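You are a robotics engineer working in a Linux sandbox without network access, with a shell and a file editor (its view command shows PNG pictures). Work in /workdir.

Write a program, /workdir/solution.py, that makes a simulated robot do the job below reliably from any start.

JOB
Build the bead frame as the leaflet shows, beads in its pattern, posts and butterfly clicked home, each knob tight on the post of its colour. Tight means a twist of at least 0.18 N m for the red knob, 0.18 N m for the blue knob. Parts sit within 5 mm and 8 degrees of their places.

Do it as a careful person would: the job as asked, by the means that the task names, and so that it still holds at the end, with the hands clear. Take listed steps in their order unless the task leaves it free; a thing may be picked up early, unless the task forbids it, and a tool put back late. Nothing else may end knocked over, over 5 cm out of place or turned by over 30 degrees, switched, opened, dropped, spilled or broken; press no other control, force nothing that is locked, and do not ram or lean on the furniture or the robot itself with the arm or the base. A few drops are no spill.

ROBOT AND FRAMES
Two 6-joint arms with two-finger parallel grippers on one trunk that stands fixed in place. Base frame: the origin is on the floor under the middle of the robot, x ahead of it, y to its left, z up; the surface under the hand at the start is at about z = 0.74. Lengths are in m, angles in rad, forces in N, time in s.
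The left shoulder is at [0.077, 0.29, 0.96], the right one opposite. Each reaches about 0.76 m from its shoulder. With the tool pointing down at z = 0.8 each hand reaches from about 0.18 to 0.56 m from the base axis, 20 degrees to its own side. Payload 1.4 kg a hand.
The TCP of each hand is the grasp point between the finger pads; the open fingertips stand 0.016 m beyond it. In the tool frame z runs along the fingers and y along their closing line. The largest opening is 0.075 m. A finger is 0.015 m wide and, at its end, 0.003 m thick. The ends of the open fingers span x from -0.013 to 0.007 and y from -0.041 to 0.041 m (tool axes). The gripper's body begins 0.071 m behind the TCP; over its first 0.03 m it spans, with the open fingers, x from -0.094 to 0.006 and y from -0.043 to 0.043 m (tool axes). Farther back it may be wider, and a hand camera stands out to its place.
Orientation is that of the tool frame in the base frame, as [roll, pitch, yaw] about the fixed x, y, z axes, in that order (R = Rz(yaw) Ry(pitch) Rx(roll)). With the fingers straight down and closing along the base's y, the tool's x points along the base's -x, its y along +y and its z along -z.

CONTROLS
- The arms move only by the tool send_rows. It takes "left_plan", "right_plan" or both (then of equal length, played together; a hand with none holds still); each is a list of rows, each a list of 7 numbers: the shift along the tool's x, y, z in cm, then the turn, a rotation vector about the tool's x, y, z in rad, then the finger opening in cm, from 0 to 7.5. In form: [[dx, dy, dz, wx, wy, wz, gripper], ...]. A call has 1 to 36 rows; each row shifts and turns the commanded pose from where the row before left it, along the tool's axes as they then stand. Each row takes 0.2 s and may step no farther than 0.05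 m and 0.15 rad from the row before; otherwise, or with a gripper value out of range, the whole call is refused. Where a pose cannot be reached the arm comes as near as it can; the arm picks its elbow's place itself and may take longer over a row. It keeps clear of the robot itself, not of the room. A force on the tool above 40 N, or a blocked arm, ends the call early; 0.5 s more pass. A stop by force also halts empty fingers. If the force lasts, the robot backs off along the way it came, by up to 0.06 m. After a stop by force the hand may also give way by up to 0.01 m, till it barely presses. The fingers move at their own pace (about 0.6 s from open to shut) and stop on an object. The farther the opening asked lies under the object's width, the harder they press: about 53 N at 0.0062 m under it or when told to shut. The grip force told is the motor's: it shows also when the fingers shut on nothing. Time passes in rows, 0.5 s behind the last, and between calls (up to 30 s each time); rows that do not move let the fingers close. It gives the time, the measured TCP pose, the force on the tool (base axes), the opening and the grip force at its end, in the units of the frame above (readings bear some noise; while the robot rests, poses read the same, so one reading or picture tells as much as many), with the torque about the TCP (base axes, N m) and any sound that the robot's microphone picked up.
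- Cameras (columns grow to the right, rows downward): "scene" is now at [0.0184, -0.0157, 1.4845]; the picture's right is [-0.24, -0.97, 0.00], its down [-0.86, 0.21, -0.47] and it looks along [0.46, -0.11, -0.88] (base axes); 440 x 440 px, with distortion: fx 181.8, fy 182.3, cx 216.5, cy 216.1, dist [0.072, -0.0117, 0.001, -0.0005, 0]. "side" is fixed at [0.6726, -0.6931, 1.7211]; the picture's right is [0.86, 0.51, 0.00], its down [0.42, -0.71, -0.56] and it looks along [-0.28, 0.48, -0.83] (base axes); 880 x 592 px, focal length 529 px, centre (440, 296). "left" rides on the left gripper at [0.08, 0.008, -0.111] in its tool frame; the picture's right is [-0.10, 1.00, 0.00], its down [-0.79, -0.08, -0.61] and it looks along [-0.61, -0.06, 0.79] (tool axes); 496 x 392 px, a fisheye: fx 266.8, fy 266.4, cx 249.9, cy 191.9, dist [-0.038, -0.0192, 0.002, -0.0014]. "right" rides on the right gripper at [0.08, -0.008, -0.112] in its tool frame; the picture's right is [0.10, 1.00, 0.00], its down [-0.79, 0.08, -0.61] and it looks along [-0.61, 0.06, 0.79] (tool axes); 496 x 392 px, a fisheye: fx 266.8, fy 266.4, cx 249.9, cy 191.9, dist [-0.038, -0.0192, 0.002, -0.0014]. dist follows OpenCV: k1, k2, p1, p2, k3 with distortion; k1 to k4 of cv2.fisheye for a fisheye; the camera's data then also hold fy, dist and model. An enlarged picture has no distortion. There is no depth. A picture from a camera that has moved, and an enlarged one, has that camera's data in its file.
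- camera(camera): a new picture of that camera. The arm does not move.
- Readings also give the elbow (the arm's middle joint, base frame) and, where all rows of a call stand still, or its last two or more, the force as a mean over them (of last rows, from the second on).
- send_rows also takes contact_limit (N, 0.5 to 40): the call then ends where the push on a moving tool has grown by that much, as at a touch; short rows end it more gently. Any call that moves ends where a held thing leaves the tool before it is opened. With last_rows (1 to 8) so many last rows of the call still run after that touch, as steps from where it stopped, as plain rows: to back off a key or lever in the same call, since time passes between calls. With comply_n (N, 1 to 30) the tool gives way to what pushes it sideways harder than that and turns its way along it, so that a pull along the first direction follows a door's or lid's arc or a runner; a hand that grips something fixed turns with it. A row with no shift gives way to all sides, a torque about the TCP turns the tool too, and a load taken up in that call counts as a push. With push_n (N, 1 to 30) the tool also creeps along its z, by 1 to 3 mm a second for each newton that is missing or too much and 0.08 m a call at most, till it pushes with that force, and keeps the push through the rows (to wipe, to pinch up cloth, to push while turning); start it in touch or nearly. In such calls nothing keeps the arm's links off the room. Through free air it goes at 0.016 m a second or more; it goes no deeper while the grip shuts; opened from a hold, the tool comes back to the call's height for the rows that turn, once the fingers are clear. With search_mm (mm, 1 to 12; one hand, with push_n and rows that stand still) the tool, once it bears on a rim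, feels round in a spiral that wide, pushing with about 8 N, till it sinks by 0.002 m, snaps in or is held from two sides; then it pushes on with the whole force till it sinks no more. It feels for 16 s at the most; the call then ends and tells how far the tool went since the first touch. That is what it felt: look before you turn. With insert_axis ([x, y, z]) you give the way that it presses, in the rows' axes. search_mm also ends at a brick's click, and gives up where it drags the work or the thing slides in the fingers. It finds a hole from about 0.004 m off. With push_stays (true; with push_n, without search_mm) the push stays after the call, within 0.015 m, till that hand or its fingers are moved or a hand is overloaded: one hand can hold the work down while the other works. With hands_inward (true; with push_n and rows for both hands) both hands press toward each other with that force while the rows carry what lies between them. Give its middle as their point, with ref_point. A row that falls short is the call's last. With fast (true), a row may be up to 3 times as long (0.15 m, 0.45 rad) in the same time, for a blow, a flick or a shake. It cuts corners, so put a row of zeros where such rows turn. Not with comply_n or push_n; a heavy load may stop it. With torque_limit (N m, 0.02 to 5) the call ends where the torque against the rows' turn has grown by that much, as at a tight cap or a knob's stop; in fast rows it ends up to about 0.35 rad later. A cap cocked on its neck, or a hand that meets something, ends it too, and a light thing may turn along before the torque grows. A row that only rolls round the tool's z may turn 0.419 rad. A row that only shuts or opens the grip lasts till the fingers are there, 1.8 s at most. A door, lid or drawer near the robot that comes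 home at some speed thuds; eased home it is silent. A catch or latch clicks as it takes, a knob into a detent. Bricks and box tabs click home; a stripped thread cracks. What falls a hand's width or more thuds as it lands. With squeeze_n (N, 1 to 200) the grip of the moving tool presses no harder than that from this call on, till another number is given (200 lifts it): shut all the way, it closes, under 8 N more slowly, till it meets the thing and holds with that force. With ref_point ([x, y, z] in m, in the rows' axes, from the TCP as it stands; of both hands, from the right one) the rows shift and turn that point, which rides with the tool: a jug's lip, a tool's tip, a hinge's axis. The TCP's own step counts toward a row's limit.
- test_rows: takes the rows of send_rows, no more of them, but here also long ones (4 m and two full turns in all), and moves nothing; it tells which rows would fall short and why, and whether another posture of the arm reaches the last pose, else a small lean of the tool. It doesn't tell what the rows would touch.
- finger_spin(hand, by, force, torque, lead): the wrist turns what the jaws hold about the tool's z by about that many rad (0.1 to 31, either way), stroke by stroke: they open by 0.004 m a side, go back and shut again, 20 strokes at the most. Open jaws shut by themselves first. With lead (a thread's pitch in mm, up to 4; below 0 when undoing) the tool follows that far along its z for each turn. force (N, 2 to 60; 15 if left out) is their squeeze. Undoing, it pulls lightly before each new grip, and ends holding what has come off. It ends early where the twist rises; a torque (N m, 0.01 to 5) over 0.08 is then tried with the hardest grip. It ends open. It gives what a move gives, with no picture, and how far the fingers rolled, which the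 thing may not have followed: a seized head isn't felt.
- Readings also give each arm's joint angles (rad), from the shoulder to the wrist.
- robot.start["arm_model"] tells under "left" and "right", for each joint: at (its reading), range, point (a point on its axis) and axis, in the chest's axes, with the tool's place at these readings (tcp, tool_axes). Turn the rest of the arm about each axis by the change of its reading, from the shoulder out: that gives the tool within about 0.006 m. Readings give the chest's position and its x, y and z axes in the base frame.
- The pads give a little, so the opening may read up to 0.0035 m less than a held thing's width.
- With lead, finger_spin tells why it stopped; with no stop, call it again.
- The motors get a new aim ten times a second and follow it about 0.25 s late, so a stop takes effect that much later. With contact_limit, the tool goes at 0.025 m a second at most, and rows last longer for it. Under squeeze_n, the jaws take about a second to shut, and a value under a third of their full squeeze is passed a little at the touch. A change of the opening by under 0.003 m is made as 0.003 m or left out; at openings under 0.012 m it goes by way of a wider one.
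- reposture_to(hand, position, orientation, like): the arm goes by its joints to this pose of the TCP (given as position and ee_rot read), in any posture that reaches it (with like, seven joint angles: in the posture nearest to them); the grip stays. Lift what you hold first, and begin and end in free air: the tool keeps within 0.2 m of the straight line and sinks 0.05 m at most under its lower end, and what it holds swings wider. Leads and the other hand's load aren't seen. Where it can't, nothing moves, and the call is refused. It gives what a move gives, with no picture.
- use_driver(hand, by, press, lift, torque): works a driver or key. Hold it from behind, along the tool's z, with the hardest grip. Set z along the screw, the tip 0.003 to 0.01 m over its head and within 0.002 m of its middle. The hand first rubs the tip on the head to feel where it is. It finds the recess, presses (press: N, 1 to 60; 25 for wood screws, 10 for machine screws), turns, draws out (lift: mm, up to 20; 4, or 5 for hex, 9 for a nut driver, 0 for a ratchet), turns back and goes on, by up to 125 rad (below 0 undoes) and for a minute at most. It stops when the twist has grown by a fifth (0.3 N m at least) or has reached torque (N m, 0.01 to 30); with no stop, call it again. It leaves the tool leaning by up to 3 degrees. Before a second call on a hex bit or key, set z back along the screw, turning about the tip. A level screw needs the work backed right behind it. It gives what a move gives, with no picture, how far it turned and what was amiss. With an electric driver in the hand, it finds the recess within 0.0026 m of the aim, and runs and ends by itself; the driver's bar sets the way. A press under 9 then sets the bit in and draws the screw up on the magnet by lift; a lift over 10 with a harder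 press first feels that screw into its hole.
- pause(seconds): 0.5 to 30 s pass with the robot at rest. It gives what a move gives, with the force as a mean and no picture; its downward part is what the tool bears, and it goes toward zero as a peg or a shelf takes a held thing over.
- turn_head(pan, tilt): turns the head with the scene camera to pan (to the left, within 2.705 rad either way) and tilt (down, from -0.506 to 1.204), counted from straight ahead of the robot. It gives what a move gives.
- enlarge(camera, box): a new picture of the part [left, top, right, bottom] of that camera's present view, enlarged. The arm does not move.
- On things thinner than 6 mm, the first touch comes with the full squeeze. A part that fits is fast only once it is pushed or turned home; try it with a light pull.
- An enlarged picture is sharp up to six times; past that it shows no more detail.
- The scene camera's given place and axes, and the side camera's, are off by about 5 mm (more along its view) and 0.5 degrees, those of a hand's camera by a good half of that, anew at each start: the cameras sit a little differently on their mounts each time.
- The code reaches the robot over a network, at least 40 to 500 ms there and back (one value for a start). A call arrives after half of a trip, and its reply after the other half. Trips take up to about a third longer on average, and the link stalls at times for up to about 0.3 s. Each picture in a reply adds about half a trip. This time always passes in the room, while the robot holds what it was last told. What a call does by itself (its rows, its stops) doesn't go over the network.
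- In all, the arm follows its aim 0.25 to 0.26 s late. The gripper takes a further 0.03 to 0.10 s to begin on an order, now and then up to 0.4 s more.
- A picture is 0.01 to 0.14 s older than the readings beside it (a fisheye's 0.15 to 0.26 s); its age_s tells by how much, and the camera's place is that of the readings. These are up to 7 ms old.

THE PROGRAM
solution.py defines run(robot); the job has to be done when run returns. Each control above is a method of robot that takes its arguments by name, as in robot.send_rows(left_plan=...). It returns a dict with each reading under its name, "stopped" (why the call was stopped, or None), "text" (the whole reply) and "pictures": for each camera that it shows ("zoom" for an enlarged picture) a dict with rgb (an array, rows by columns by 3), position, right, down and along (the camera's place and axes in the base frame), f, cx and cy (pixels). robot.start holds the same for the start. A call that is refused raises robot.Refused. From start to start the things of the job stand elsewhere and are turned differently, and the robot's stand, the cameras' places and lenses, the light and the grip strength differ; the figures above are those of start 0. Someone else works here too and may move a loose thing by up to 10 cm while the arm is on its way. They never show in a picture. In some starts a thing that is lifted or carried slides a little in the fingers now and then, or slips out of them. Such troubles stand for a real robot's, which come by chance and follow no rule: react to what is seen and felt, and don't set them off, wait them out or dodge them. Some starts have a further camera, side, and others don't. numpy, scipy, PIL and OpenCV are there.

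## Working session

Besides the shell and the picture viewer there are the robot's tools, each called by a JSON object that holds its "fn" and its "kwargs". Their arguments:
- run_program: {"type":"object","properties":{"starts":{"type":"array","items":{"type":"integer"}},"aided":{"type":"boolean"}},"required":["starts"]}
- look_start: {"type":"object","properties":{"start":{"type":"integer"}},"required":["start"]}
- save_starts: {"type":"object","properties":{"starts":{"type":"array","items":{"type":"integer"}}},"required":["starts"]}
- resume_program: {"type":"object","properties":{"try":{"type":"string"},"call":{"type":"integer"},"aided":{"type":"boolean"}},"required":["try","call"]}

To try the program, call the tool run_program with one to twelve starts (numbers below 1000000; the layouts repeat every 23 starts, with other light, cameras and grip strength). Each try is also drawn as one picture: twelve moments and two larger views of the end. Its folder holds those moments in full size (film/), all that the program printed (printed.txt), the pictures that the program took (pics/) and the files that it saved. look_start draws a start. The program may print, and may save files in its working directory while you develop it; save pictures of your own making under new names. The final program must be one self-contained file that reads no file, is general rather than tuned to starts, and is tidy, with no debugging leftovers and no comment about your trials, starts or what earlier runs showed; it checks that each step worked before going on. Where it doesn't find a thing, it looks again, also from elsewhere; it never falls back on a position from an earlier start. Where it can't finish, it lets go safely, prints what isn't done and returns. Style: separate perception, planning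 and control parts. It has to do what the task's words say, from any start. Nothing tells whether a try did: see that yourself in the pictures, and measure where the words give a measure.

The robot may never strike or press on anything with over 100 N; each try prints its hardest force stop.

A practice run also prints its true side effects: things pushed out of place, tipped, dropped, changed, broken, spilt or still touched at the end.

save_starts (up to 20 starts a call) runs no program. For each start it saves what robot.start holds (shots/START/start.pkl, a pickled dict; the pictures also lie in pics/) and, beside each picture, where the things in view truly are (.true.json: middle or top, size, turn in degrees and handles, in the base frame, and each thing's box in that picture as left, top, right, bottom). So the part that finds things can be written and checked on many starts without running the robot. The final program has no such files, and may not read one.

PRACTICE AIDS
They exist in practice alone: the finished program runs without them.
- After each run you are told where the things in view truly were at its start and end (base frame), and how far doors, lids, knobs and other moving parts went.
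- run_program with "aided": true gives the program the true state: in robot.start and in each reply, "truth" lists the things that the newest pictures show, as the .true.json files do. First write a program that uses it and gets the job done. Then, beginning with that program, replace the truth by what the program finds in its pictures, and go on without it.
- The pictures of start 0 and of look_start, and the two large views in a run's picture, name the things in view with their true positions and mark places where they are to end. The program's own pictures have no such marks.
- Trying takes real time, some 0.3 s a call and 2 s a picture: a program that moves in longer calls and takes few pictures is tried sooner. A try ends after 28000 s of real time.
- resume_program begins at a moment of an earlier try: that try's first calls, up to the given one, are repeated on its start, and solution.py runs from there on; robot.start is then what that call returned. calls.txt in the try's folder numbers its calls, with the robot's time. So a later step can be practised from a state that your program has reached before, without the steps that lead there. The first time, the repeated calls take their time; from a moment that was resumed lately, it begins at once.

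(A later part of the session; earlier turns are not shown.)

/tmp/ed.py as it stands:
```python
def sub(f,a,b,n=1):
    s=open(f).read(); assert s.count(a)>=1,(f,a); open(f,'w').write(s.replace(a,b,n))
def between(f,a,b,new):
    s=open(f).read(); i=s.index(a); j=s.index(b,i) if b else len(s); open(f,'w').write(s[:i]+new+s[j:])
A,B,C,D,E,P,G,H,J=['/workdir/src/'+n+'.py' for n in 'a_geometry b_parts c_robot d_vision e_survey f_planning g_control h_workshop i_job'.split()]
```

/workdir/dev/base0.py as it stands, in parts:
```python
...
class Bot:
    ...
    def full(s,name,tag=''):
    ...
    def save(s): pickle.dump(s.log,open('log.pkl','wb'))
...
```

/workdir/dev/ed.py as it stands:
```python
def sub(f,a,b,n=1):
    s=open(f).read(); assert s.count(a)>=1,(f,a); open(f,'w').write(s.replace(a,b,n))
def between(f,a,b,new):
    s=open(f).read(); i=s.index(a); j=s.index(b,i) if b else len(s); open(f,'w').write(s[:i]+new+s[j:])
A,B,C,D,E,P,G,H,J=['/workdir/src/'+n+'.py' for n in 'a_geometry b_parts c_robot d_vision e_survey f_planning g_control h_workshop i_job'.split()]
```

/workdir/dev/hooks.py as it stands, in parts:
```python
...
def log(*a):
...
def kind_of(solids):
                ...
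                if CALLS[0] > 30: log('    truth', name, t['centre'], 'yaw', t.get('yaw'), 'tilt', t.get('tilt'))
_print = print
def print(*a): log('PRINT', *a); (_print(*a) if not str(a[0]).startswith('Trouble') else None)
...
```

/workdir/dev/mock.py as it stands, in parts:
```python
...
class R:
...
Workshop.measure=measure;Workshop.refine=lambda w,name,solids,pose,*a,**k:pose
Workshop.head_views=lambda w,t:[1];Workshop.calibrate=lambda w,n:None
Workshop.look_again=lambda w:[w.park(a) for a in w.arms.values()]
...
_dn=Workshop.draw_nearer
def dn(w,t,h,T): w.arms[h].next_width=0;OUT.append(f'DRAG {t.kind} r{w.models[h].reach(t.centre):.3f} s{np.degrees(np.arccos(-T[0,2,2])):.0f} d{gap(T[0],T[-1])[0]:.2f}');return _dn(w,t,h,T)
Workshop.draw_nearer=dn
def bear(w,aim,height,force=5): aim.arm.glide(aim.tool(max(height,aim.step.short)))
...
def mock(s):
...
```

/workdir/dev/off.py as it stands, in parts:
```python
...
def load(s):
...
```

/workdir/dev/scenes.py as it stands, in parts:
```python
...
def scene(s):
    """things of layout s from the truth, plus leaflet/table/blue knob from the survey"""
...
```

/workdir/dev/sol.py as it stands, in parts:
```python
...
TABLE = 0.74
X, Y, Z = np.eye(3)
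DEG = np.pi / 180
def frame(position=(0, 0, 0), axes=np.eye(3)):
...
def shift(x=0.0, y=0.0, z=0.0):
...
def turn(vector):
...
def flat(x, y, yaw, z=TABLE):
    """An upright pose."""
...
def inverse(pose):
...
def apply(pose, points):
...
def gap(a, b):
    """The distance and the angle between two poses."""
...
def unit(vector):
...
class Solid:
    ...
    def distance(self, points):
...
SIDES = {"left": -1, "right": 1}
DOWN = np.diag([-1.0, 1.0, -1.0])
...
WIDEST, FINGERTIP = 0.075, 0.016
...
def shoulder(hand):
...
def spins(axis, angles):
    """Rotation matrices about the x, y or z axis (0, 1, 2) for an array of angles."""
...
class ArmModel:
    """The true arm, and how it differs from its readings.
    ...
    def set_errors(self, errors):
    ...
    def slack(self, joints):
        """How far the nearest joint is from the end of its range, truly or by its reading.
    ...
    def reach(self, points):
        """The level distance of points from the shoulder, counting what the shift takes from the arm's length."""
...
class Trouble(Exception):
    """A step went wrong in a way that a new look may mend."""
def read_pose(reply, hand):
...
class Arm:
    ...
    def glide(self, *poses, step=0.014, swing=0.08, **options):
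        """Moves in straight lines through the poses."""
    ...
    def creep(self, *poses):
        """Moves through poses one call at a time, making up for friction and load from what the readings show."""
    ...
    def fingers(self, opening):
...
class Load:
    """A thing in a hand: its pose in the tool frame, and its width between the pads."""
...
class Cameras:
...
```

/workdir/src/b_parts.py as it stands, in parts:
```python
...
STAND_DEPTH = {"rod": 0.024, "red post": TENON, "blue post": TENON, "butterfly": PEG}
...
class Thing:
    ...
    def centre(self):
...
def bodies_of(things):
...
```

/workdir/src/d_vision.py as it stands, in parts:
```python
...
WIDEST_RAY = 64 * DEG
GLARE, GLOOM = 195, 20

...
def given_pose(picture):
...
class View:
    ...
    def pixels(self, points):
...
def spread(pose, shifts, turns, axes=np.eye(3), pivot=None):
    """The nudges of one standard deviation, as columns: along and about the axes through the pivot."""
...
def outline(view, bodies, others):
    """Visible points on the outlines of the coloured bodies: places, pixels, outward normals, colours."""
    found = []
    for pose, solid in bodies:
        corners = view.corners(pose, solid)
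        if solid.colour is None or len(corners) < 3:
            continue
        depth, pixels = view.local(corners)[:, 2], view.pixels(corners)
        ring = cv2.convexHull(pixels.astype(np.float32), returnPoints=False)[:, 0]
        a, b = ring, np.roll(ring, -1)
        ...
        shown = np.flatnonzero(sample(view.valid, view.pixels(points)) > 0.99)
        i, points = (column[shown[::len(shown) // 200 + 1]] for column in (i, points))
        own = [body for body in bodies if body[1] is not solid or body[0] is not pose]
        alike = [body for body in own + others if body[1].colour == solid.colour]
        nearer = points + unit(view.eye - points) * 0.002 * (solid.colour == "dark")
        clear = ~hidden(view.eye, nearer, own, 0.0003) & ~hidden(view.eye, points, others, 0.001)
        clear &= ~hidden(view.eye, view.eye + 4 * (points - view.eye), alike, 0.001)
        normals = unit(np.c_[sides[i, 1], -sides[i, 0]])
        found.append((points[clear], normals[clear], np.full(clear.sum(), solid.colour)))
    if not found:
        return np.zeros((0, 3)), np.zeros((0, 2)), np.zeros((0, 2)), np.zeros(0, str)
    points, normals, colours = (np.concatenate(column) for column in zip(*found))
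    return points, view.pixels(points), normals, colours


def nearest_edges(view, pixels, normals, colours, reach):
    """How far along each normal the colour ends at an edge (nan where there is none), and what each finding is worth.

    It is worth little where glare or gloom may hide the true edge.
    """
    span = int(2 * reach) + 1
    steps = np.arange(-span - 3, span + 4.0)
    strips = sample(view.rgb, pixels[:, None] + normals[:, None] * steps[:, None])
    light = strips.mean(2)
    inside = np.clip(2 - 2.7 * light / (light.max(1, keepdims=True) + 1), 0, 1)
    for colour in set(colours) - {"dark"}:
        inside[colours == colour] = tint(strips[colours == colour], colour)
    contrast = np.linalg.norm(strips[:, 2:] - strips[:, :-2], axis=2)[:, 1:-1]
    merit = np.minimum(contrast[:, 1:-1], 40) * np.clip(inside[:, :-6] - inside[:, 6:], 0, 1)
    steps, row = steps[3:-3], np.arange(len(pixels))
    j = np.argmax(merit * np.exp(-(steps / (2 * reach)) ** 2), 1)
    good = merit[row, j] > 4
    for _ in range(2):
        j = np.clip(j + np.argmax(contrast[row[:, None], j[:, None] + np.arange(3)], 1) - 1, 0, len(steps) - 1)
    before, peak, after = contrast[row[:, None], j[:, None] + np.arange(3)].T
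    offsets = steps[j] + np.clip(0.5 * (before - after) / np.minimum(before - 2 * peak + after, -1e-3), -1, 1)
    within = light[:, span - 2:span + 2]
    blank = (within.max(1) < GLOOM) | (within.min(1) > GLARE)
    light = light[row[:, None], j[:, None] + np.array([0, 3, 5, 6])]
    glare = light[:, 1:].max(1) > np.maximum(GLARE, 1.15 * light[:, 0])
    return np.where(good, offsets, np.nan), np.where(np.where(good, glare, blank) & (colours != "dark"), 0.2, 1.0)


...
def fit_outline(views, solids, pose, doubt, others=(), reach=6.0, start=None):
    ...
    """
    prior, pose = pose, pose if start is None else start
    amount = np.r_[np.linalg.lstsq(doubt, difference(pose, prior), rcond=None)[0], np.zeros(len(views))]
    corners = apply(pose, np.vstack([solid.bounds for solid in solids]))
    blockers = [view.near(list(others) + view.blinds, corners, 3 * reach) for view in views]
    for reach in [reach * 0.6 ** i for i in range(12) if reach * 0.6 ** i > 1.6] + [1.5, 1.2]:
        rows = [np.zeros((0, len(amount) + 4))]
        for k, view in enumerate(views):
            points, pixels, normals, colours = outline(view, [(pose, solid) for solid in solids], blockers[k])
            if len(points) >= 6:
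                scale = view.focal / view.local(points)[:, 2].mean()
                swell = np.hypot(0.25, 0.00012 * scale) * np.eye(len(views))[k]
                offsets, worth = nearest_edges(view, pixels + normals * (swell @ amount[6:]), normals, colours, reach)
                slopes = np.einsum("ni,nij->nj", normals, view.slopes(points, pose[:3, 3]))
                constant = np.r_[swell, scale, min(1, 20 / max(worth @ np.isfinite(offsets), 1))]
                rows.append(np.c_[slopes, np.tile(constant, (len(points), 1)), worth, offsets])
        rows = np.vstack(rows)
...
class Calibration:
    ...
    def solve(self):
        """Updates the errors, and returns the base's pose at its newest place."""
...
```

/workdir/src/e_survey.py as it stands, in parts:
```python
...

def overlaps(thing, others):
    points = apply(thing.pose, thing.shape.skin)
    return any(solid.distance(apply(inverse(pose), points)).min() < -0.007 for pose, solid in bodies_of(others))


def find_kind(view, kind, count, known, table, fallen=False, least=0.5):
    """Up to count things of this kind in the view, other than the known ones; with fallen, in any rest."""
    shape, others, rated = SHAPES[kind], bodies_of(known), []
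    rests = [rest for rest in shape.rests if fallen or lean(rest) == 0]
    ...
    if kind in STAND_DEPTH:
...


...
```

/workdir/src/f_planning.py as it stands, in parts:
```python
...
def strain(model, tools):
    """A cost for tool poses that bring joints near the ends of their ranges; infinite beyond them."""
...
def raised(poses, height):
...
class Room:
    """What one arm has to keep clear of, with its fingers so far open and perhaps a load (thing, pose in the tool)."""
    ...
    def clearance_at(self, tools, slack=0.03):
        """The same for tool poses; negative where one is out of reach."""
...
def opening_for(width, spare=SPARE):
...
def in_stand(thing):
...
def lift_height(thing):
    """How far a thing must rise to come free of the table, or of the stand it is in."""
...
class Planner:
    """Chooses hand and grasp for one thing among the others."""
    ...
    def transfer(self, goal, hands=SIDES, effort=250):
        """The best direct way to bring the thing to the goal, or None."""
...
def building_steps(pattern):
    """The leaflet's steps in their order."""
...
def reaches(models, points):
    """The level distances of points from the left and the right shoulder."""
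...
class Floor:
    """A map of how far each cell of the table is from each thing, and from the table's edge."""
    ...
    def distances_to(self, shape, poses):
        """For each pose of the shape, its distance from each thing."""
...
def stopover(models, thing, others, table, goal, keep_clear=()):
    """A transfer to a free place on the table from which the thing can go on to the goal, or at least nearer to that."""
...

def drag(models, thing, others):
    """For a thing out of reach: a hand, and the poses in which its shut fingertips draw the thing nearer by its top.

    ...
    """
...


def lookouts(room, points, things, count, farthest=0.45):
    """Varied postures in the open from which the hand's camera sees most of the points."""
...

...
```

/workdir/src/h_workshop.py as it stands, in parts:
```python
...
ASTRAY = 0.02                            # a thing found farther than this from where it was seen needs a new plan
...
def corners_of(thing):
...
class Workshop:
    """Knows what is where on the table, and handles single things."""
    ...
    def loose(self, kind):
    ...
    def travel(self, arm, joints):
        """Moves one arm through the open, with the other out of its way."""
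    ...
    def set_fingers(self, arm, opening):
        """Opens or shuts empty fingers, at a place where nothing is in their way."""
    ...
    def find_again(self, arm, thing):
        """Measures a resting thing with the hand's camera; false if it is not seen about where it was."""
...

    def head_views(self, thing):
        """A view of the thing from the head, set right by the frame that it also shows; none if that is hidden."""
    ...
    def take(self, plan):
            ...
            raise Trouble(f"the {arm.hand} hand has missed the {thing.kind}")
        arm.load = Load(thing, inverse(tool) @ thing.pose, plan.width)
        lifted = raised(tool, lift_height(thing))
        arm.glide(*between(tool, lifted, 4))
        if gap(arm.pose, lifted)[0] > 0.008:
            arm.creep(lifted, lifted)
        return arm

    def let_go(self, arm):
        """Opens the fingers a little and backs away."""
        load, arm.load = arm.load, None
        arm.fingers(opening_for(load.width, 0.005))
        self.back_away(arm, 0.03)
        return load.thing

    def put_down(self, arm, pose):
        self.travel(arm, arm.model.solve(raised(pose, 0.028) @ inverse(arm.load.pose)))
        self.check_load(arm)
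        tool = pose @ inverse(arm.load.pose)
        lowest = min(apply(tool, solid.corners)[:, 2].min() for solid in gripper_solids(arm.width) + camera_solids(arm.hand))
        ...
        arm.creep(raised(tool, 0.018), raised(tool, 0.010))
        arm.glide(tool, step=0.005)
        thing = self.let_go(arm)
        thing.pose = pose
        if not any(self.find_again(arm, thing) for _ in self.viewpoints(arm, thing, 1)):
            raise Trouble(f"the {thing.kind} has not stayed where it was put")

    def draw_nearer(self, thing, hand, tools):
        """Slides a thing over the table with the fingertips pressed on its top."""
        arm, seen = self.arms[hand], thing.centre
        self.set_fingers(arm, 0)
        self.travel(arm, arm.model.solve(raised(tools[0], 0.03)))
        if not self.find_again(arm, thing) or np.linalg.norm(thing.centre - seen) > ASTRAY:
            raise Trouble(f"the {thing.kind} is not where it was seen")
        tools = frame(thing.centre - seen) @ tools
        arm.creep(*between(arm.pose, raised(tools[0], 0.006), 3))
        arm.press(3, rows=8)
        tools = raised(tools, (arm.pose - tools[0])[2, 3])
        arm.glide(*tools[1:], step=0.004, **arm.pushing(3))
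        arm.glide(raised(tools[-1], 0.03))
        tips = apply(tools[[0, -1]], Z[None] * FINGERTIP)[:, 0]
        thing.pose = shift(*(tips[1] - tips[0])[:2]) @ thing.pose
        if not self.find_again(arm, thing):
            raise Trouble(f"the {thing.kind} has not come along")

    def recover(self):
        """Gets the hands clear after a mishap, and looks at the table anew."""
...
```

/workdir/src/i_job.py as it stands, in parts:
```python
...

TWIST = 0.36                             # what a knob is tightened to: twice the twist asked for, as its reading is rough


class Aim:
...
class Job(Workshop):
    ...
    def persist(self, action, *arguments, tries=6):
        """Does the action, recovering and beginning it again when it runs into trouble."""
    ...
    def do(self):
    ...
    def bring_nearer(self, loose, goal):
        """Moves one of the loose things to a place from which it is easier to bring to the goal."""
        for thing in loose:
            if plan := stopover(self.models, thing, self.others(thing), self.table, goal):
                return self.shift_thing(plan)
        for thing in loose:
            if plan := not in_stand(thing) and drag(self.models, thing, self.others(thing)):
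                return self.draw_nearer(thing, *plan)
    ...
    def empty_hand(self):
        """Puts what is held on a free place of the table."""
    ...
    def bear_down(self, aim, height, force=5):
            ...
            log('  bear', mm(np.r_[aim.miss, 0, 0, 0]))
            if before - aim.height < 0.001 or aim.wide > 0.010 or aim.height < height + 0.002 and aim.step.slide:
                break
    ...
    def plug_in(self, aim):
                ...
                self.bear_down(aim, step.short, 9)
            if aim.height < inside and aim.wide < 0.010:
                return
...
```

```bash
cd /workdir/dev && export PYTHONPATH=.:$PYTHONPATH && cat > e3.py <<'E'
from ed import *
sub(J,"aim.wide < 0.010","aim.wide < BESIDE",9);sub(J,"aim.wide > 0.010","aim.wide > BESIDE")
sub(J,"as its reading is rough\n","as its reading is rough\nBESIDE = 0.012                           # a part that has strayed so far on its way down has missed its place\n")
# sheen
sub(D,'''    """Visible points on the outlines of the coloured bodies: places, pixels, outward normals, colours."""''',
'''    """Visible points on the outlines of the coloured bodies: places, pixels, outward normals, colours, and sheens.

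    A sheen is likely at the far rim of a lacquered top, which mirrors the room.
    """''')
sub(D,"""        found.append((points[clear], normals[clear], np.full(clear.sum(), solid.colour)))
    if not found:
        return np.zeros((0, 3)), np.zeros((0, 2)), np.zeros((0, 2)), np.zeros(0, str)
    points, normals, colours = (np.concatenate(column) for column in zip(*found))
    return points, view.pixels(points), normals, colours
""","""        upward = ((view.pixels(points + 0.001 * Z) - view.pixels(points)) * normals).sum(1) > 0
        sheens = upward & (points[:, 2] > corners[:, 2].max() - 0.007) & (solid.colour not in ("wood", "dark"))
        found.append((points[clear], normals[clear], np.full(clear.sum(), solid.colour), sheens[clear]))
    if not found:
        return np.zeros((0, 3)), np.zeros((0, 2)), np.zeros((0, 2)), np.zeros(0, str), np.zeros(0, bool)
    points, *rest = (np.concatenate(column) for column in zip(*found))
    return points, view.pixels(points), *rest
""")
sub(D,"def nearest_edges(view, pixels, normals, colours, reach):","def nearest_edges(view, pixels, normals, colours, sheens, reach):")
sub(D,"""    It is worth little where glare or gloom may hide the true edge.
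""","""    Under a sheen any edge will do. A finding is worth little where glare or gloom may hide the true edge.
""")
sub(D,"np.clip(inside[:, :-6] - inside[:, 6:], 0, 1)","np.clip(inside[:, :-6] - inside[:, 6:], SHEEN * sheens[:, None], 1)")
sub(D,"GLARE, GLOOM = 195, 20","GLARE, GLOOM, SHEEN = 195, 20, 0.4")
sub(D,"points, pixels, normals, colours = outline(","points, pixels, normals, colours, sheens = outline(")
sub(D,"normals, colours, reach)\n                slopes","normals, colours, sheens, reach)\n                slopes")
# E
sub(H,"""        arm.load = Load(thing, inverse(tool) @ thing.pose, plan.width)
        lifted = raised(tool, lift_height(thing))
        arm.glide(*between(tool, lifted, 4))
        if gap(arm.pose, lifted)[0] > 0.008:
            arm.creep(lifted, lifted)
        return arm
""","""        arm.load = Load(thing, inverse(tool) @ thing.pose, plan.width)
        self.lift(arm, tool)
        return arm

    def lift(self, arm, tool):
        \"\"\"Lifts what the hand has just gripped; if it sticks in its stand, both are set down again.\"\"\"
        thing = arm.load.thing
        stands = [stand for stand in self.loose("stand") if overlaps(thing, [stand], 0.002)]
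        lifted = raised(tool, lift_height(thing))
        arm.glide(*between(tool, lifted, 4))
        if gap(arm.pose, lifted)[0] > 0.008:
            arm.creep(lifted, lifted)
        if stands and self.hangs(arm, stands[0], (arm.pose - tool)[2, 3]):
            arm.glide(tool, step=0.006)
            thing.failed_grasps.append(inverse(arm.load.pose))
            self.let_go(arm)
            raise Trouble(f"the {thing.kind} sticks in its stand")
""")
sub(H,"    def head_views(self, thing):",'''    def hangs(self, arm, stand, height):
        """Whether the stand is seen so far above the table rather than on it."""
        view = self.cameras.look(arm.hand, corners_of(stand), 0.02)
        others = [(arm.load.thing.pose, solid) for solid in arm.load.thing.shape.solids]
        resting, hanging = (locate([view], stand.shape.solids, pose, spread(pose, [0.003] * 3, [tilt] * 3, pivot=arm.pose[:3, 3]), others)
                            for pose, tilt in ((stand.pose, 0.01), (raised(stand.pose, height), 0.05)))
        return hanging.pose[2, 3] > TABLE + 0.012 and hanging.merit > max(0.55, resting.merit + 0.15)

    def head_views(self, thing):''')
between(E,"def overlaps(thing, others):","def find_kind(",'''def overlaps(thing, others, depth=0.007):
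    points = apply(thing.pose, thing.shape.skin)
    return any(solid.distance(apply(inverse(pose), points)).min() < -depth for pose, solid in bodies_of(others))


''')
# release
sub(H,"""        arm.glide(tool, step=0.005)
        thing = self.let_go(arm)
""","""        arm.glide(tool, step=0.005)
        arm.fingers(opening_for(arm.load.width, 0.0015))
        self.robot.pause(seconds=1)
        thing = self.let_go(arm)
""")
# F
between(P,"def drag(models, thing, others):","def lookouts(",'''def rake(models, thing, others):
    """For a thing out of reach: a hand, and the poses in which its shut fingers draw the thing nearer by its far rim.

    Rolled on its side, the hand can lie flatter and so reach farther than it can for a grasp.
    """
    hand = min(models, key=lambda hand: models[hand].reach(thing.centre))
    model, floor, room = models[hand], Floor(others, None), Room(models[hand], others, 0.0)
    corners, options = apply(thing.pose, thing.shape.corners) - thing.centre, []
    azimuth = np.arctan2(*(thing.centre - shoulder(hand))[1::-1])
    for length, swerve in itertools.product((0.08, 0.06, 0.04), np.array([0, 15, -15]) * DEG):
        outward = flat(0, 0, azimuth + swerve)[:3, 0]
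        if floor.distances_to(thing.shape, np.array([frame(-outward * length * k / 4) for k in (2, 3, 4)]) @ thing.pose).min() < 0.010:
            continue
        for slant, roll, hook in itertools.product(np.arange(44, 70, 3) * DEG, (1.57, -1.57), (0.009, 0.006, 0.003, 0.0)):
            slope = np.pi / 2 - slant - 7 * DEG
            rim = corners[np.argmax(corners @ (outward * np.sin(slope) + Z * np.cos(slope)))]
            beyond = rim @ outward + hook / np.tan(slope)
            tools = np.array([frame(thing.centre + outward * (beyond - way) + Z * (rim[2] + 0.003 - max(hook, 0.005)))
                              @ turn(Z * (azimuth + swerve)) @ turn(Y * (1.5 * way - slant)) @ frame(axes=DOWN)
                              @ turn(Z * roll) @ shift(z=-FINGERTIP) for way in np.linspace(0, length + 0.005, 7)])
            cost = 0.2 * strain(model, tools).max() + slant ** 2 - 30 * length + abs(swerve) - 200 * hook
            options += [(cost, tools)] * int(cost < np.inf)
    for _, tools in sorted(options, key=lambda option: option[0]):
        if room.clearance_at(np.r_[tools, raised(tools[[0, -1]], 0.03)]).min() > 0.005:
            return hand, tools
    return None


''')
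sub(J,"not in_stand(thing) and drag(","not in_stand(thing) and rake(")
between(H,"    def draw_nearer(self","    def recover(self)",'''    def draw_nearer(self, thing, hand, tools):
        """Rakes a thing over the table with the fingertips hooked over its far rim."""
        arm, seen = self.arms[hand], thing.centre
        self.set_fingers(arm, 0)
        self.travel(arm, arm.model.solve(raised(tools[0], 0.03)))
        if not self.find_again(arm, thing) or np.linalg.norm(thing.centre - seen) > ASTRAY:
            raise Trouble(f"the {thing.kind} is not where it was seen")
        _, tools = rake({hand: arm.model}, thing, self.others(thing)) or (hand, tools)
        arm.creep(*(raised(tools[0], height) for height in (0.02, 0.013, 0.006, 0)), *tools[1:])
        arm.glide(raised(tools[-1], 0.03))
        tips = apply(tools[[0, -1]], Z[None] * FINGERTIP)[:, 0]
        thing.pose = shift(*(tips[1] - tips[0])[:2]) @ thing.pose
        if not self.find_again(arm, thing):
            raise Trouble(f"the {thing.kind} has not come along")

''')
sub('/workdir/dev/mock.py',"Workshop.head_views=","Workshop.hangs=lambda *a:False;R.pause=lambda **k:None;Workshop.head_views=")
sub('/workdir/dev/hooks.py',"_print = print",'''_measure = Workshop.measure; LOOKS = []; _look = Cameras.look
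def look(s, *a, **k):
    v = _look(s, *a, **k); v.call = CALLS[0]; LOOKS[:] = [v]; return v
Cameras.look = look
DUMP = open('fits.pkl', 'wb')
def plain(bodies): return [(p, (s.corners.astype(np.float32), s.colour)) for p, s in bodies]
_locate2 = locate
def locate(views, solids, pose, doubt, others=(), turns=(0,)):
    f = _locate2(views, solids, pose, doubt, others, turns)
    if hasattr(views[0], 'call'):
        corners = apply(pose, np.vstack([s.bounds for s in solids]))
        near = [b for b in others if any(v.near([b], corners, 60) for v in views)]
        pickle.dump(dict(kind=kind_of(solids), views=[(v.call, v.focal, v.middle, v.pose, plain(v.blinds)) for v in views], solids=None if kind_of(solids) != 'base' or len(solids) == 3 else plain([(0, s) for s in solids]),
                         pose=pose, doubt=doubt, others=plain(near), turns=turns, fit=f.pose, merit=f.merit, support=f.support), DUMP); DUMP.flush()
    return f
_print = print''')
E
python3 e3.py; cd ..; ./build.sh -n; cd dev; cat > t23.py <<'E'
from scenes import *
START=pickle.load(open('/workdir/shots/0/start.pkl','rb'))
for sh in (0,-1,1):
  models={h:ArmModel(h,inverse(read_pose(START,h))@given_pose(START['pictures'][h])) for h in SIDES}
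  for m in models.values():
    e=ArmModel.EXPECTED.copy();e[3]=sh*4*DEG;m.set_errors(e)
  for s in (1,4,9,11,12,15,17,5):
    things,table=scene(s)
    for t in things:
        r=reaches(models,t.centre).min()
        if t.kind not in('leaflet','stand') and t.kind not in STAND_DEPTH and r>.655:
            oth=[k for k in things if k is not t and k.kind!='rod' and not('knob' in t.kind and 'post' in k.kind)]
            t0=time.time();p=rake(models,t,oth)
            if p:
                T=p[1];tip=apply(T,Z[None]*FINGERTIP)[:,0]
                print(sh,s,t.kind,f'{r:.3f} slant {np.degrees(np.arccos(-T[0,2,2])):.0f} len {np.linalg.norm(tip[0]-tip[-1]):.3f} beyond {np.linalg.norm((tip[0]-t.centre)[:2]):.3f} z {tip[0,2]-TABLE:.3f} slack {models[p[0]].slack(models[p[0]].solve(T)).min():.2f} {time.time()-t0:.1f}s')
            else: print(sh,s,t.kind,f'{r:.3f} NONE')
E
python3 t23.py
```

```text
0 1 drum 0.699 slant 53 len 0.085 beyond 0.035 z 0.029 slack 0.18 1.0s
0 4 drum 0.700 slant 56 len 0.085 beyond 0.037 z 0.029 slack 0.24 0.7s
0 9 cube 0.710 slant 56 len 0.085 beyond 0.038 z 0.029 slack 0.18 0.7s
0 11 drum 0.677 slant 44 len 0.085 beyond 0.030 z 0.029 slack 0.19 0.7s
0 11 red knob 0.719 slant 62 len 0.085 beyond 0.041 z 0.015 slack 0.09 0.7s
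0 12 ball 0.673 slant 44 len 0.085 beyond 0.024 z 0.029 slack 0.37 0.8s
0 15 blue knob 0.691 slant 53 len 0.065 beyond 0.023 z 0.019 slack 0.12 2.4s
0 17 drum 0.695 slant 53 len 0.085 beyond 0.035 z 0.029 slack 0.25 0.7s
0 5 red knob 0.658 slant 50 len 0.065 beyond 0.031 z 0.015 slack 0.43 1.2s
-1 1 drum 0.725 slant 62 len 0.085 beyond 0.027 z 0.033 slack 0.12 0.7s
-1 4 drum 0.727 slant 62 len 0.085 beyond 0.027 z 0.033 slack 0.09 0.7s
-1 9 cube 0.736 slant 65 len 0.085 beyond 0.020 z 0.033 slack 0.11 0.7s
-1 11 drum 0.704 slant 62 len 0.085 beyond 0.042 z 0.029 slack 0.06 0.7s
-1 11 red knob 0.746 NONE
-1 12 ball 0.700 slant 56 len 0.085 beyond 0.030 z 0.029 slack 0.19 0.7s
-1 15 blue knob 0.718 NONE
-1 17 drum 0.721 slant 62 len 0.085 beyond 0.035 z 0.032 slack 0.05 0.7s
-1 5 red knob 0.684 slant 53 len 0.085 beyond 0.023 z 0.019 slack 0.41 1.1s
1 1 drum 0.699 slant 53 len 0.085 beyond 0.035 z 0.029 slack 0.21 0.9s
1 4 drum 0.700 slant 56 len 0.085 beyond 0.037 z 0.029 slack 0.29 1.0s
1 9 cube 0.710 slant 56 len 0.085 beyond 0.038 z 0.029 slack 0.23 1.0s
1 11 drum 0.677 slant 44 len 0.085 beyond 0.030 z 0.029 slack 0.22 0.8s
1 11 red knob 0.719 slant 62 len 0.085 beyond 0.041 z 0.015 slack 0.12 0.8s
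1 12 ball 0.673 slant 44 len 0.085 beyond 0.024 z 0.029 slack 0.43 1.0s
1 15 blue knob 0.691 slant 53 len 0.065 beyond 0.023 z 0.019 slack 0.15 3.1s
1 17 drum 0.695 slant 53 len 0.085 beyond 0.035 z 0.029 slack 0.31 1.0s
1 5 red knob 0.658 slant 50 len 0.065 beyond 0.031 z 0.015 slack 0.51 1.4s
```

```bash
cd /workdir/dev && export PYTHONPATH=.:$PYTHONPATH && cat > plan_pic.py <<'E'
from off import *
COL={'red':(220,40,40),'blue':(50,80,230),'yellow':(230,200,30),'green':(40,170,70),'wood':(200,160,110),'purple':(160,60,200),None:(120,120,120),'dark':(0,0,0)}
def plan_pic(things,extra=(),k=520):
    im=np.full((int(.85*k),int(1.5*k),3),255,np.uint8);px=lambda p:np.round(np.c_[(.6-p[:,1])*k,(.85-p[:,0])*k]).astype(np.int32)
    for p,s in sorted(bodies_of(things),key=lambda b:apply(b[0],b[1].corners)[:,2].max()): cv2.fillConvexPoly(im,cv2.convexHull(px(apply(p,s.corners))),COL[s.colour])
    for p,s in extra: cv2.polylines(im,[cv2.convexHull(px(apply(p,s.corners)))],True,(0,0,0),1)
    for h in SIDES: cv2.circle(im,tuple(map(int,px(shoulder(h)[None])[0])),6,(0,0,0),-1)
    return im
E
cat > t24.py <<'E'
from scenes import *
from plan_pic import *
from PIL import Image
ims=[plan_pic(scene(s)[0]) for s in (15,11,5,8)]
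Image.fromarray(np.vstack([np.hstack(ims[:2]),np.hstack(ims[2:])])).save('/tmp/m1.png')
E
python3 t24.py
```

```text
(no output)
```

View /tmp/m1.png

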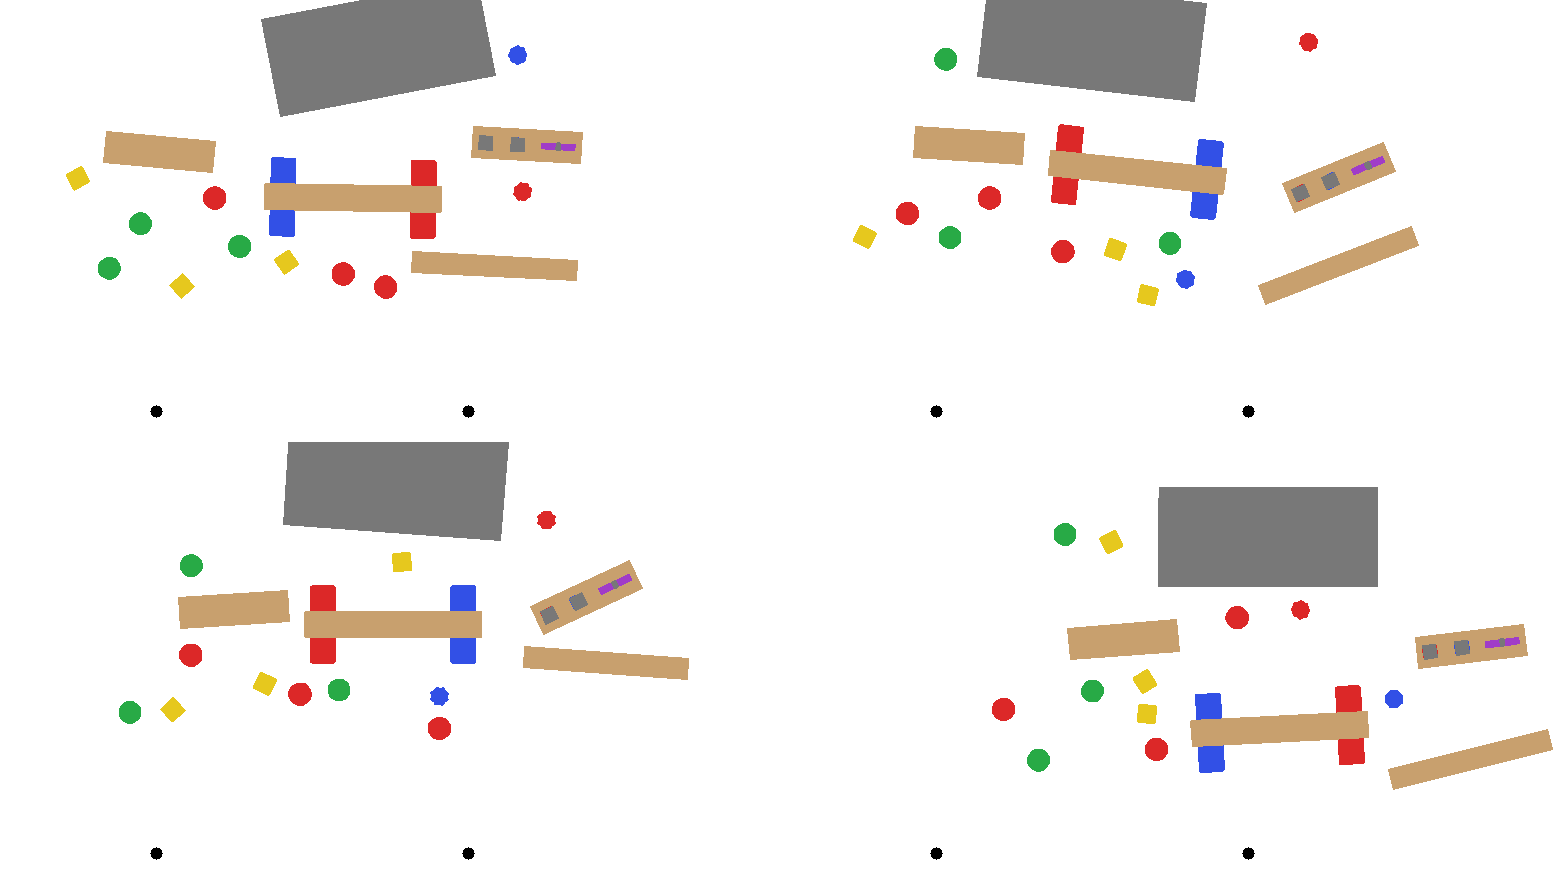

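```bash
cd /workdir/dev && export PYTHONPATH=.:$PYTHONPATH && cat > e4.py <<'E'
from ed import *
between(P,"def rake(models, thing, others):","def lookouts(",'''def rake(models, thing, others):
    """For a thing out of reach: a hand, and the poses in which its shut fingers draw the thing nearer by its far rim.

    Rolled on its side, the hand can lie flatter and so reach farther than it can for a grasp.
    The hook is how far the fingertips get below the rim; short of the rim, they press on the top.
    """
    hand = min(models, key=lambda hand: models[hand].reach(thing.centre))
    model, floor, room = models[hand], Floor(others, None), Room(models[hand], others, 0.0)
    corners = apply(thing.pose, thing.shape.corners) - thing.centre
    azimuth = np.arctan2(*(thing.centre - shoulder(hand))[1::-1])
    ways = [(length, swerve) for length in (0.08, 0.06, 0.04) for swerve in np.array([0, 12, -12, 24, -24]) * DEG
            if floor.distances_to(thing.shape, np.array([flat(0, 0, azimuth + swerve, 0) @ shift(-length * share) @ turn(
                -Z * (azimuth + swerve)) for share in (0.5, 0.75, 1)]) @ thing.pose).min() > 0.010]
    options = itertools.product(ways, (0.009, 0.006, 0.003, 0.0, -0.002, -0.004), np.arange(44, 70, 3) * DEG,
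                                np.array([90, -90, 105, -105, 75, -75]) * DEG)

    def cost(option):
        (length, swerve), hook, slant, roll = option
        return slant ** 2 - 25 * length + abs(swerve) - 200 * hook + 3 * abs(np.cos(roll))

    for (length, swerve), hook, slant, roll in sorted(options, key=cost):
        outward, slope = flat(0, 0, azimuth + swerve)[:3, 0], 83 * DEG - slant
        rim = corners[np.argmax(corners @ (outward * np.sin(slope) + Z * np.cos(slope)))]
        start = thing.centre + outward * (rim @ outward + hook / np.tan(slope)) + Z * (rim[2] + 0.003 - max(hook, 0.005))
        steps = np.linspace(0, length + 0.005, 7)
        axes = spins(2, azimuth + swerve) @ spins(1, 1.5 * steps - slant) @ DOWN @ spins(2, roll)
        tools = np.array([frame(start - outward * step, a) for step, a in zip(steps, axes)]) @ shift(z=-FINGERTIP)
        if model.slack(model.solve(tools)).min() > 0.06 and all(
                room.clearance_at(some).min() > 0.005 for some in (tools[::6], tools[1:6], raised(tools[::6], 0.03))):
            return hand, tools
    return None


''')
E
python3 e4.py; cd ..; ./build.sh -n; cd dev; sed -i 's/ {time.time()-t0:.1f}s/ roll {np.degrees(models[p[0]].solve(T[0])[5]):.0f} {time.time()-t0:.1f}s/; s/NONE/NONE {time.time()-t0:.1f}s/; s/for sh in (0,-1,1)/for sh in (0,-.6,-1)/' t23.py; python3 t23.py
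```

```text
0 1 drum 0.699 slant 53 len 0.085 beyond 0.035 z 0.029 slack 0.18 roll -87 0.1s
0 4 drum 0.700 slant 53 len 0.085 beyond 0.035 z 0.029 slack 0.13 roll -87 0.1s
0 9 cube 0.710 slant 56 len 0.085 beyond 0.038 z 0.029 slack 0.16 roll 96 0.1s
0 11 drum 0.677 slant 44 len 0.085 beyond 0.030 z 0.029 slack 0.19 roll 87 0.1s
0 11 red knob 0.719 slant 62 len 0.085 beyond 0.041 z 0.015 slack 0.07 roll -95 0.1s
0 12 ball 0.673 slant 44 len 0.085 beyond 0.024 z 0.029 slack 0.37 roll -87 0.1s
0 15 blue knob 0.691 slant 53 len 0.085 beyond 0.033 z 0.015 slack 0.21 roll 72 0.3s
0 17 drum 0.695 slant 50 len 0.085 beyond 0.033 z 0.029 slack 0.13 roll -87 0.1s
0 5 red knob 0.658 slant 44 len 0.085 beyond 0.028 z 0.015 slack 0.31 roll 77 0.1s
-0.6 1 drum 0.712 slant 59 len 0.085 beyond 0.039 z 0.029 slack 0.07 roll -95 0.1s
-0.6 4 drum 0.714 slant 62 len 0.085 beyond 0.042 z 0.029 slack 0.07 roll 95 0.1s
-0.6 9 cube 0.723 slant 62 len 0.085 beyond 0.033 z 0.032 slack 0.07 roll -102 0.5s
-0.6 11 drum 0.691 slant 50 len 0.085 beyond 0.033 z 0.029 slack 0.08 roll 87 0.1s
-0.6 11 red knob 0.733 slant 65 len 0.085 beyond 0.017 z 0.019 slack 0.09 roll 88 1.2s
-0.6 12 ball 0.686 slant 47 len 0.085 beyond 0.025 z 0.029 slack 0.18 roll -87 0.1s
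-0.6 15 blue knob 0.705 slant 56 len 0.065 beyond 0.023 z 0.019 slack 0.16 roll 73 3.2s
-0.6 17 drum 0.708 slant 56 len 0.085 beyond 0.037 z 0.029 slack 0.09 roll 96 0.1s
-0.6 5 red knob 0.671 slant 47 len 0.085 beyond 0.029 z 0.015 slack 0.08 roll 77 0.1s
-1 1 drum 0.725 slant 62 len 0.085 beyond 0.027 z 0.033 slack 0.11 roll -95 0.7s
-1 4 drum 0.727 slant 62 len 0.085 beyond 0.027 z 0.033 slack 0.08 roll 95 0.7s
-1 9 cube 0.736 slant 65 len 0.085 beyond 0.020 z 0.033 slack 0.09 roll 95 1.3s
-1 11 drum 0.704 slant 62 len 0.085 beyond 0.042 z 0.029 slack 0.06 roll 88 0.1s
-1 11 red knob 0.746 slant 68 len 0.085 beyond 0.010 z 0.019 slack 0.10 roll -94 1.8s
-1 12 ball 0.700 slant 53 len 0.085 beyond 0.028 z 0.029 slack 0.11 roll -87 0.1s
-1 15 blue knob 0.718 slant 59 len 0.045 beyond 0.012 z 0.019 slack 0.28 roll 81 6.1s
-1 17 drum 0.721 slant 59 len 0.085 beyond 0.026 z 0.033 slack 0.12 roll 95 0.6s
-1 5 red knob 0.684 slant 53 len 0.085 beyond 0.033 z 0.015 slack 0.17 roll 72 0.4s
```

```bash
cd /workdir/dev && export PYTHONPATH=.:$PYTHONPATH && cat > e5.py <<'E'
from ed import *
between(H,"    def draw_nearer(self","    def recover(self)",'''    def draw_nearer(self, thing):
        """Rakes a thing over the table with the fingertips hooked over its far rim; false if even they cannot get there."""
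        for _ in range(3):
            plan, seen = rake(self.models, thing, self.others(thing)), thing.centre
            if plan is None:
                return False
            arm, tools = self.arms[plan[0]], plan[1]
            self.set_fingers(arm, 0)
            self.travel(arm, arm.model.solve(raised(tools[0], 0.03)))
            if not self.find_again(arm, thing):
                raise Trouble(f"the {thing.kind} is not where it was seen")
            if np.linalg.norm(thing.centre - seen) < 0.004:
                break
        tools = frame(thing.centre - seen) @ tools
        log('  rake', thing.kind, thing.centre.round(3), round(np.arccos(-tools[0, 2, 2]) / DEG), apply(tools[0], Z * FINGERTIP) - thing.centre)
        arm.creep(*(raised(tools[0], height) for height in (0.02, 0.013, 0.006, 0)), *tools[1:])
        arm.glide(raised(tools[-1], 0.03))
        rim = np.linalg.norm(apply(thing.pose, thing.shape.corners)[:, :2] - thing.centre[:2], axis=1).max()
        way = (apply(tools[-1], Z * FINGERTIP) - thing.centre)[:2]
        thing.pose = shift(*(way + unit(way) * (rim + 0.008))) @ thing.pose
        if not self.find_again(arm, thing):
            raise Trouble(f"the {thing.kind} has not come along")
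        return True

''')
sub(J,"""        for thing in loose:
            if plan := not in_stand(thing) and rake(self.models, thing, self.others(thing)):
                return self.draw_nearer(thing, *plan)
        raise Trouble(f"no {loose[0].kind} is within reach")
""","""        if not any(self.draw_nearer(thing) for thing in loose if not in_stand(thing)):
            raise Trouble(f"no {loose[0].kind} is within reach")
""")
between('/workdir/dev/mock.py',"def dn(","Workshop.draw_nearer=dn","def dn(w,t):\n    for a in w.arms.values(): a.next_width=0\n    OUT.append(f'DRAG {t.kind} r{reaches(w.models,t.centre).min():.3f}');return _dn(w,t)\n")
E
python3 e5.py; cat > exp40.py <<'E'
# reduced sequence: rods, rake far beads, posts, rake far knobs, rail, butterfly by way of a stopover
def do(s):
    s.persist(s.survey, tries=3)
    steps = building_steps(s.pattern); s.steps = steps
    s.persist(s.calibrate, 6); s.margin = 0.02
    s.persist(s.look_again); s.persist(s.set_up_base); s.persist(s.calibrate, 3)
    def far(kinds):
        for _ in range(3):
            for t in [t for t in s.things if t.kind.endswith(kinds) and t.seat is None and reaches(s.models, t.centre).min() > 0.64]:
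                goal = next(k for k in steps if k.kind == t.kind).goal(s.base.pose)
                if Planner(s.models, t, s.others(t)).transfer(goal) or stopover(s.models, t, s.others(t), s.table, goal): log('GRASPABLE', t.kind, reaches(s.models, t.centre).min())
                else: log('RAKED', t.kind, s.draw_nearer(t), t.centre.round(3))
    for step in steps:
        if step.kind == 'red post': s.persist(far, ('ball', 'cube', 'drum'), tries=3)
        if step.kind == 'rail': s.persist(far, ('knob',), tries=3)
        if step.kind == 'butterfly':
            def over():
                t = s.loose('butterfly')[0]; s.empty_hand()
                if t.pose[2, 3] > TABLE + 0.008: s.bring_nearer([t], step.goal(s.base.pose))
            s.persist(over, tries=2)
        if step.kind.endswith(('rod', 'post', 'rail', 'butterfly')): s.persist(s.build, step, tries=4)
        s.done += 1
Job.do = do
E
cd ..; ./build.sh -n; cd dev; (python3 mock.py -v 15 8 > /tmp/mk1.txt 2>&1 &) ; python3 mock.py -v 11 5; sleep 5; cat /tmp/mk1.txt
```

```text
knob:R0 ~(0.40,-0.28) ball:L0 ~(0.36,0.36) cube:R0 ~(0.38,-0.36) cube:R0 ~(0.36,-0.22) drum:L20 ~(0.48,0.28) base:R5 ~(0.34,0.02) rod:L15 (blind rod check_load) (blind rod check_load) rod:L15 (blind rod check_load) (blind rod check_load) rod:L20 ball:L10 cube:L10 drum:L15 drum:L5 ball:L10 cube:R10 cube:R20 drum:L45 ball:L15 post:R30 post:R15 rail:R20 DRAG red knob r0.719 knob:R45 ~(0.46,-0.04) (blind red knob check_load) knob:L0 knob:R0 butt:R20
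11 OK [3, 3] site(0.34,0.02,-90) moves 7 ['(blind rod check_load) x4', 'DRAG red knob r0.719', '(blind red knob check_load)'] 56s
ball:L0 ~(0.42,0.32) cube:R0 ~(0.38,-0.36) drum:R0 ~(0.34,-0.50) base:R0 ~(0.33,0.01) rod:L10 rod:L15 rod:L20 ball:L10 cube:L10 drum:R10 drum:L5 ball:L10 cube:R10 cube:R35 drum:L20 ball:R5 post:R25 post:R25 rail:R20 knob:R50 ~(0.44,-0.04) (blind red knob check_load) knob:L0 knob:R0 butt:R30
5 OK [3, 3] site(0.33,0.01,-90) moves 5 ['(blind red knob check_load)'] 50s
ball:R0 ~(0.42,-0.32) ball:L0 ~(0.34,0.48) cube:L0 ~(0.42,0.42) cube:L0 ~(0.34,0.30) drum:R10 ~(0.42,-0.46) base:R0 ~(0.33,0.04) rod:L15 rod:L15 rod:L15 (blind rod find_again) ball:R10 cube:L10 drum:L5 drum:R10 ball:L10 cube:L5 cube:L15 drum:L10 ball:L5 post:R20 post:R30 (blind base sight) rail:R20 knob:R0 DRAG blue knob r0.691 knob:R35 ~(0.44,-0.02) (blind blue knob check_load) knob:L0 butt:R30
15 OK [3, 3] site(0.33,0.04,90) moves 7 ['(blind rod find_again)', '(blind base sight)', 'DRAG blue knob r0.691', '(blind blue knob check_load)'] 61s
base:R10 ~(0.33,-0.34) rod:R0 rod:R10 rod:R15 ball:R5 cube:R5 drum:R5 drum:R5 ball:R20 cube:R5 cube:R40 drum:R55 ball:R10 post:R25 post:R35 (blind base sight) rail:R10 knob:R10 ~(0.32,-0.08) knob:R0 knob:R0 butt:R40 ~(0.28,-0.58) butt:R10
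8 OK [3, 3] site(0.33,-0.34,90) moves 3 ['(blind base sight)'] 49s
```

```bash
cd /workdir && ./build.sh dev/hooks.py dev/exp40.py
```

```text
(no output)
```

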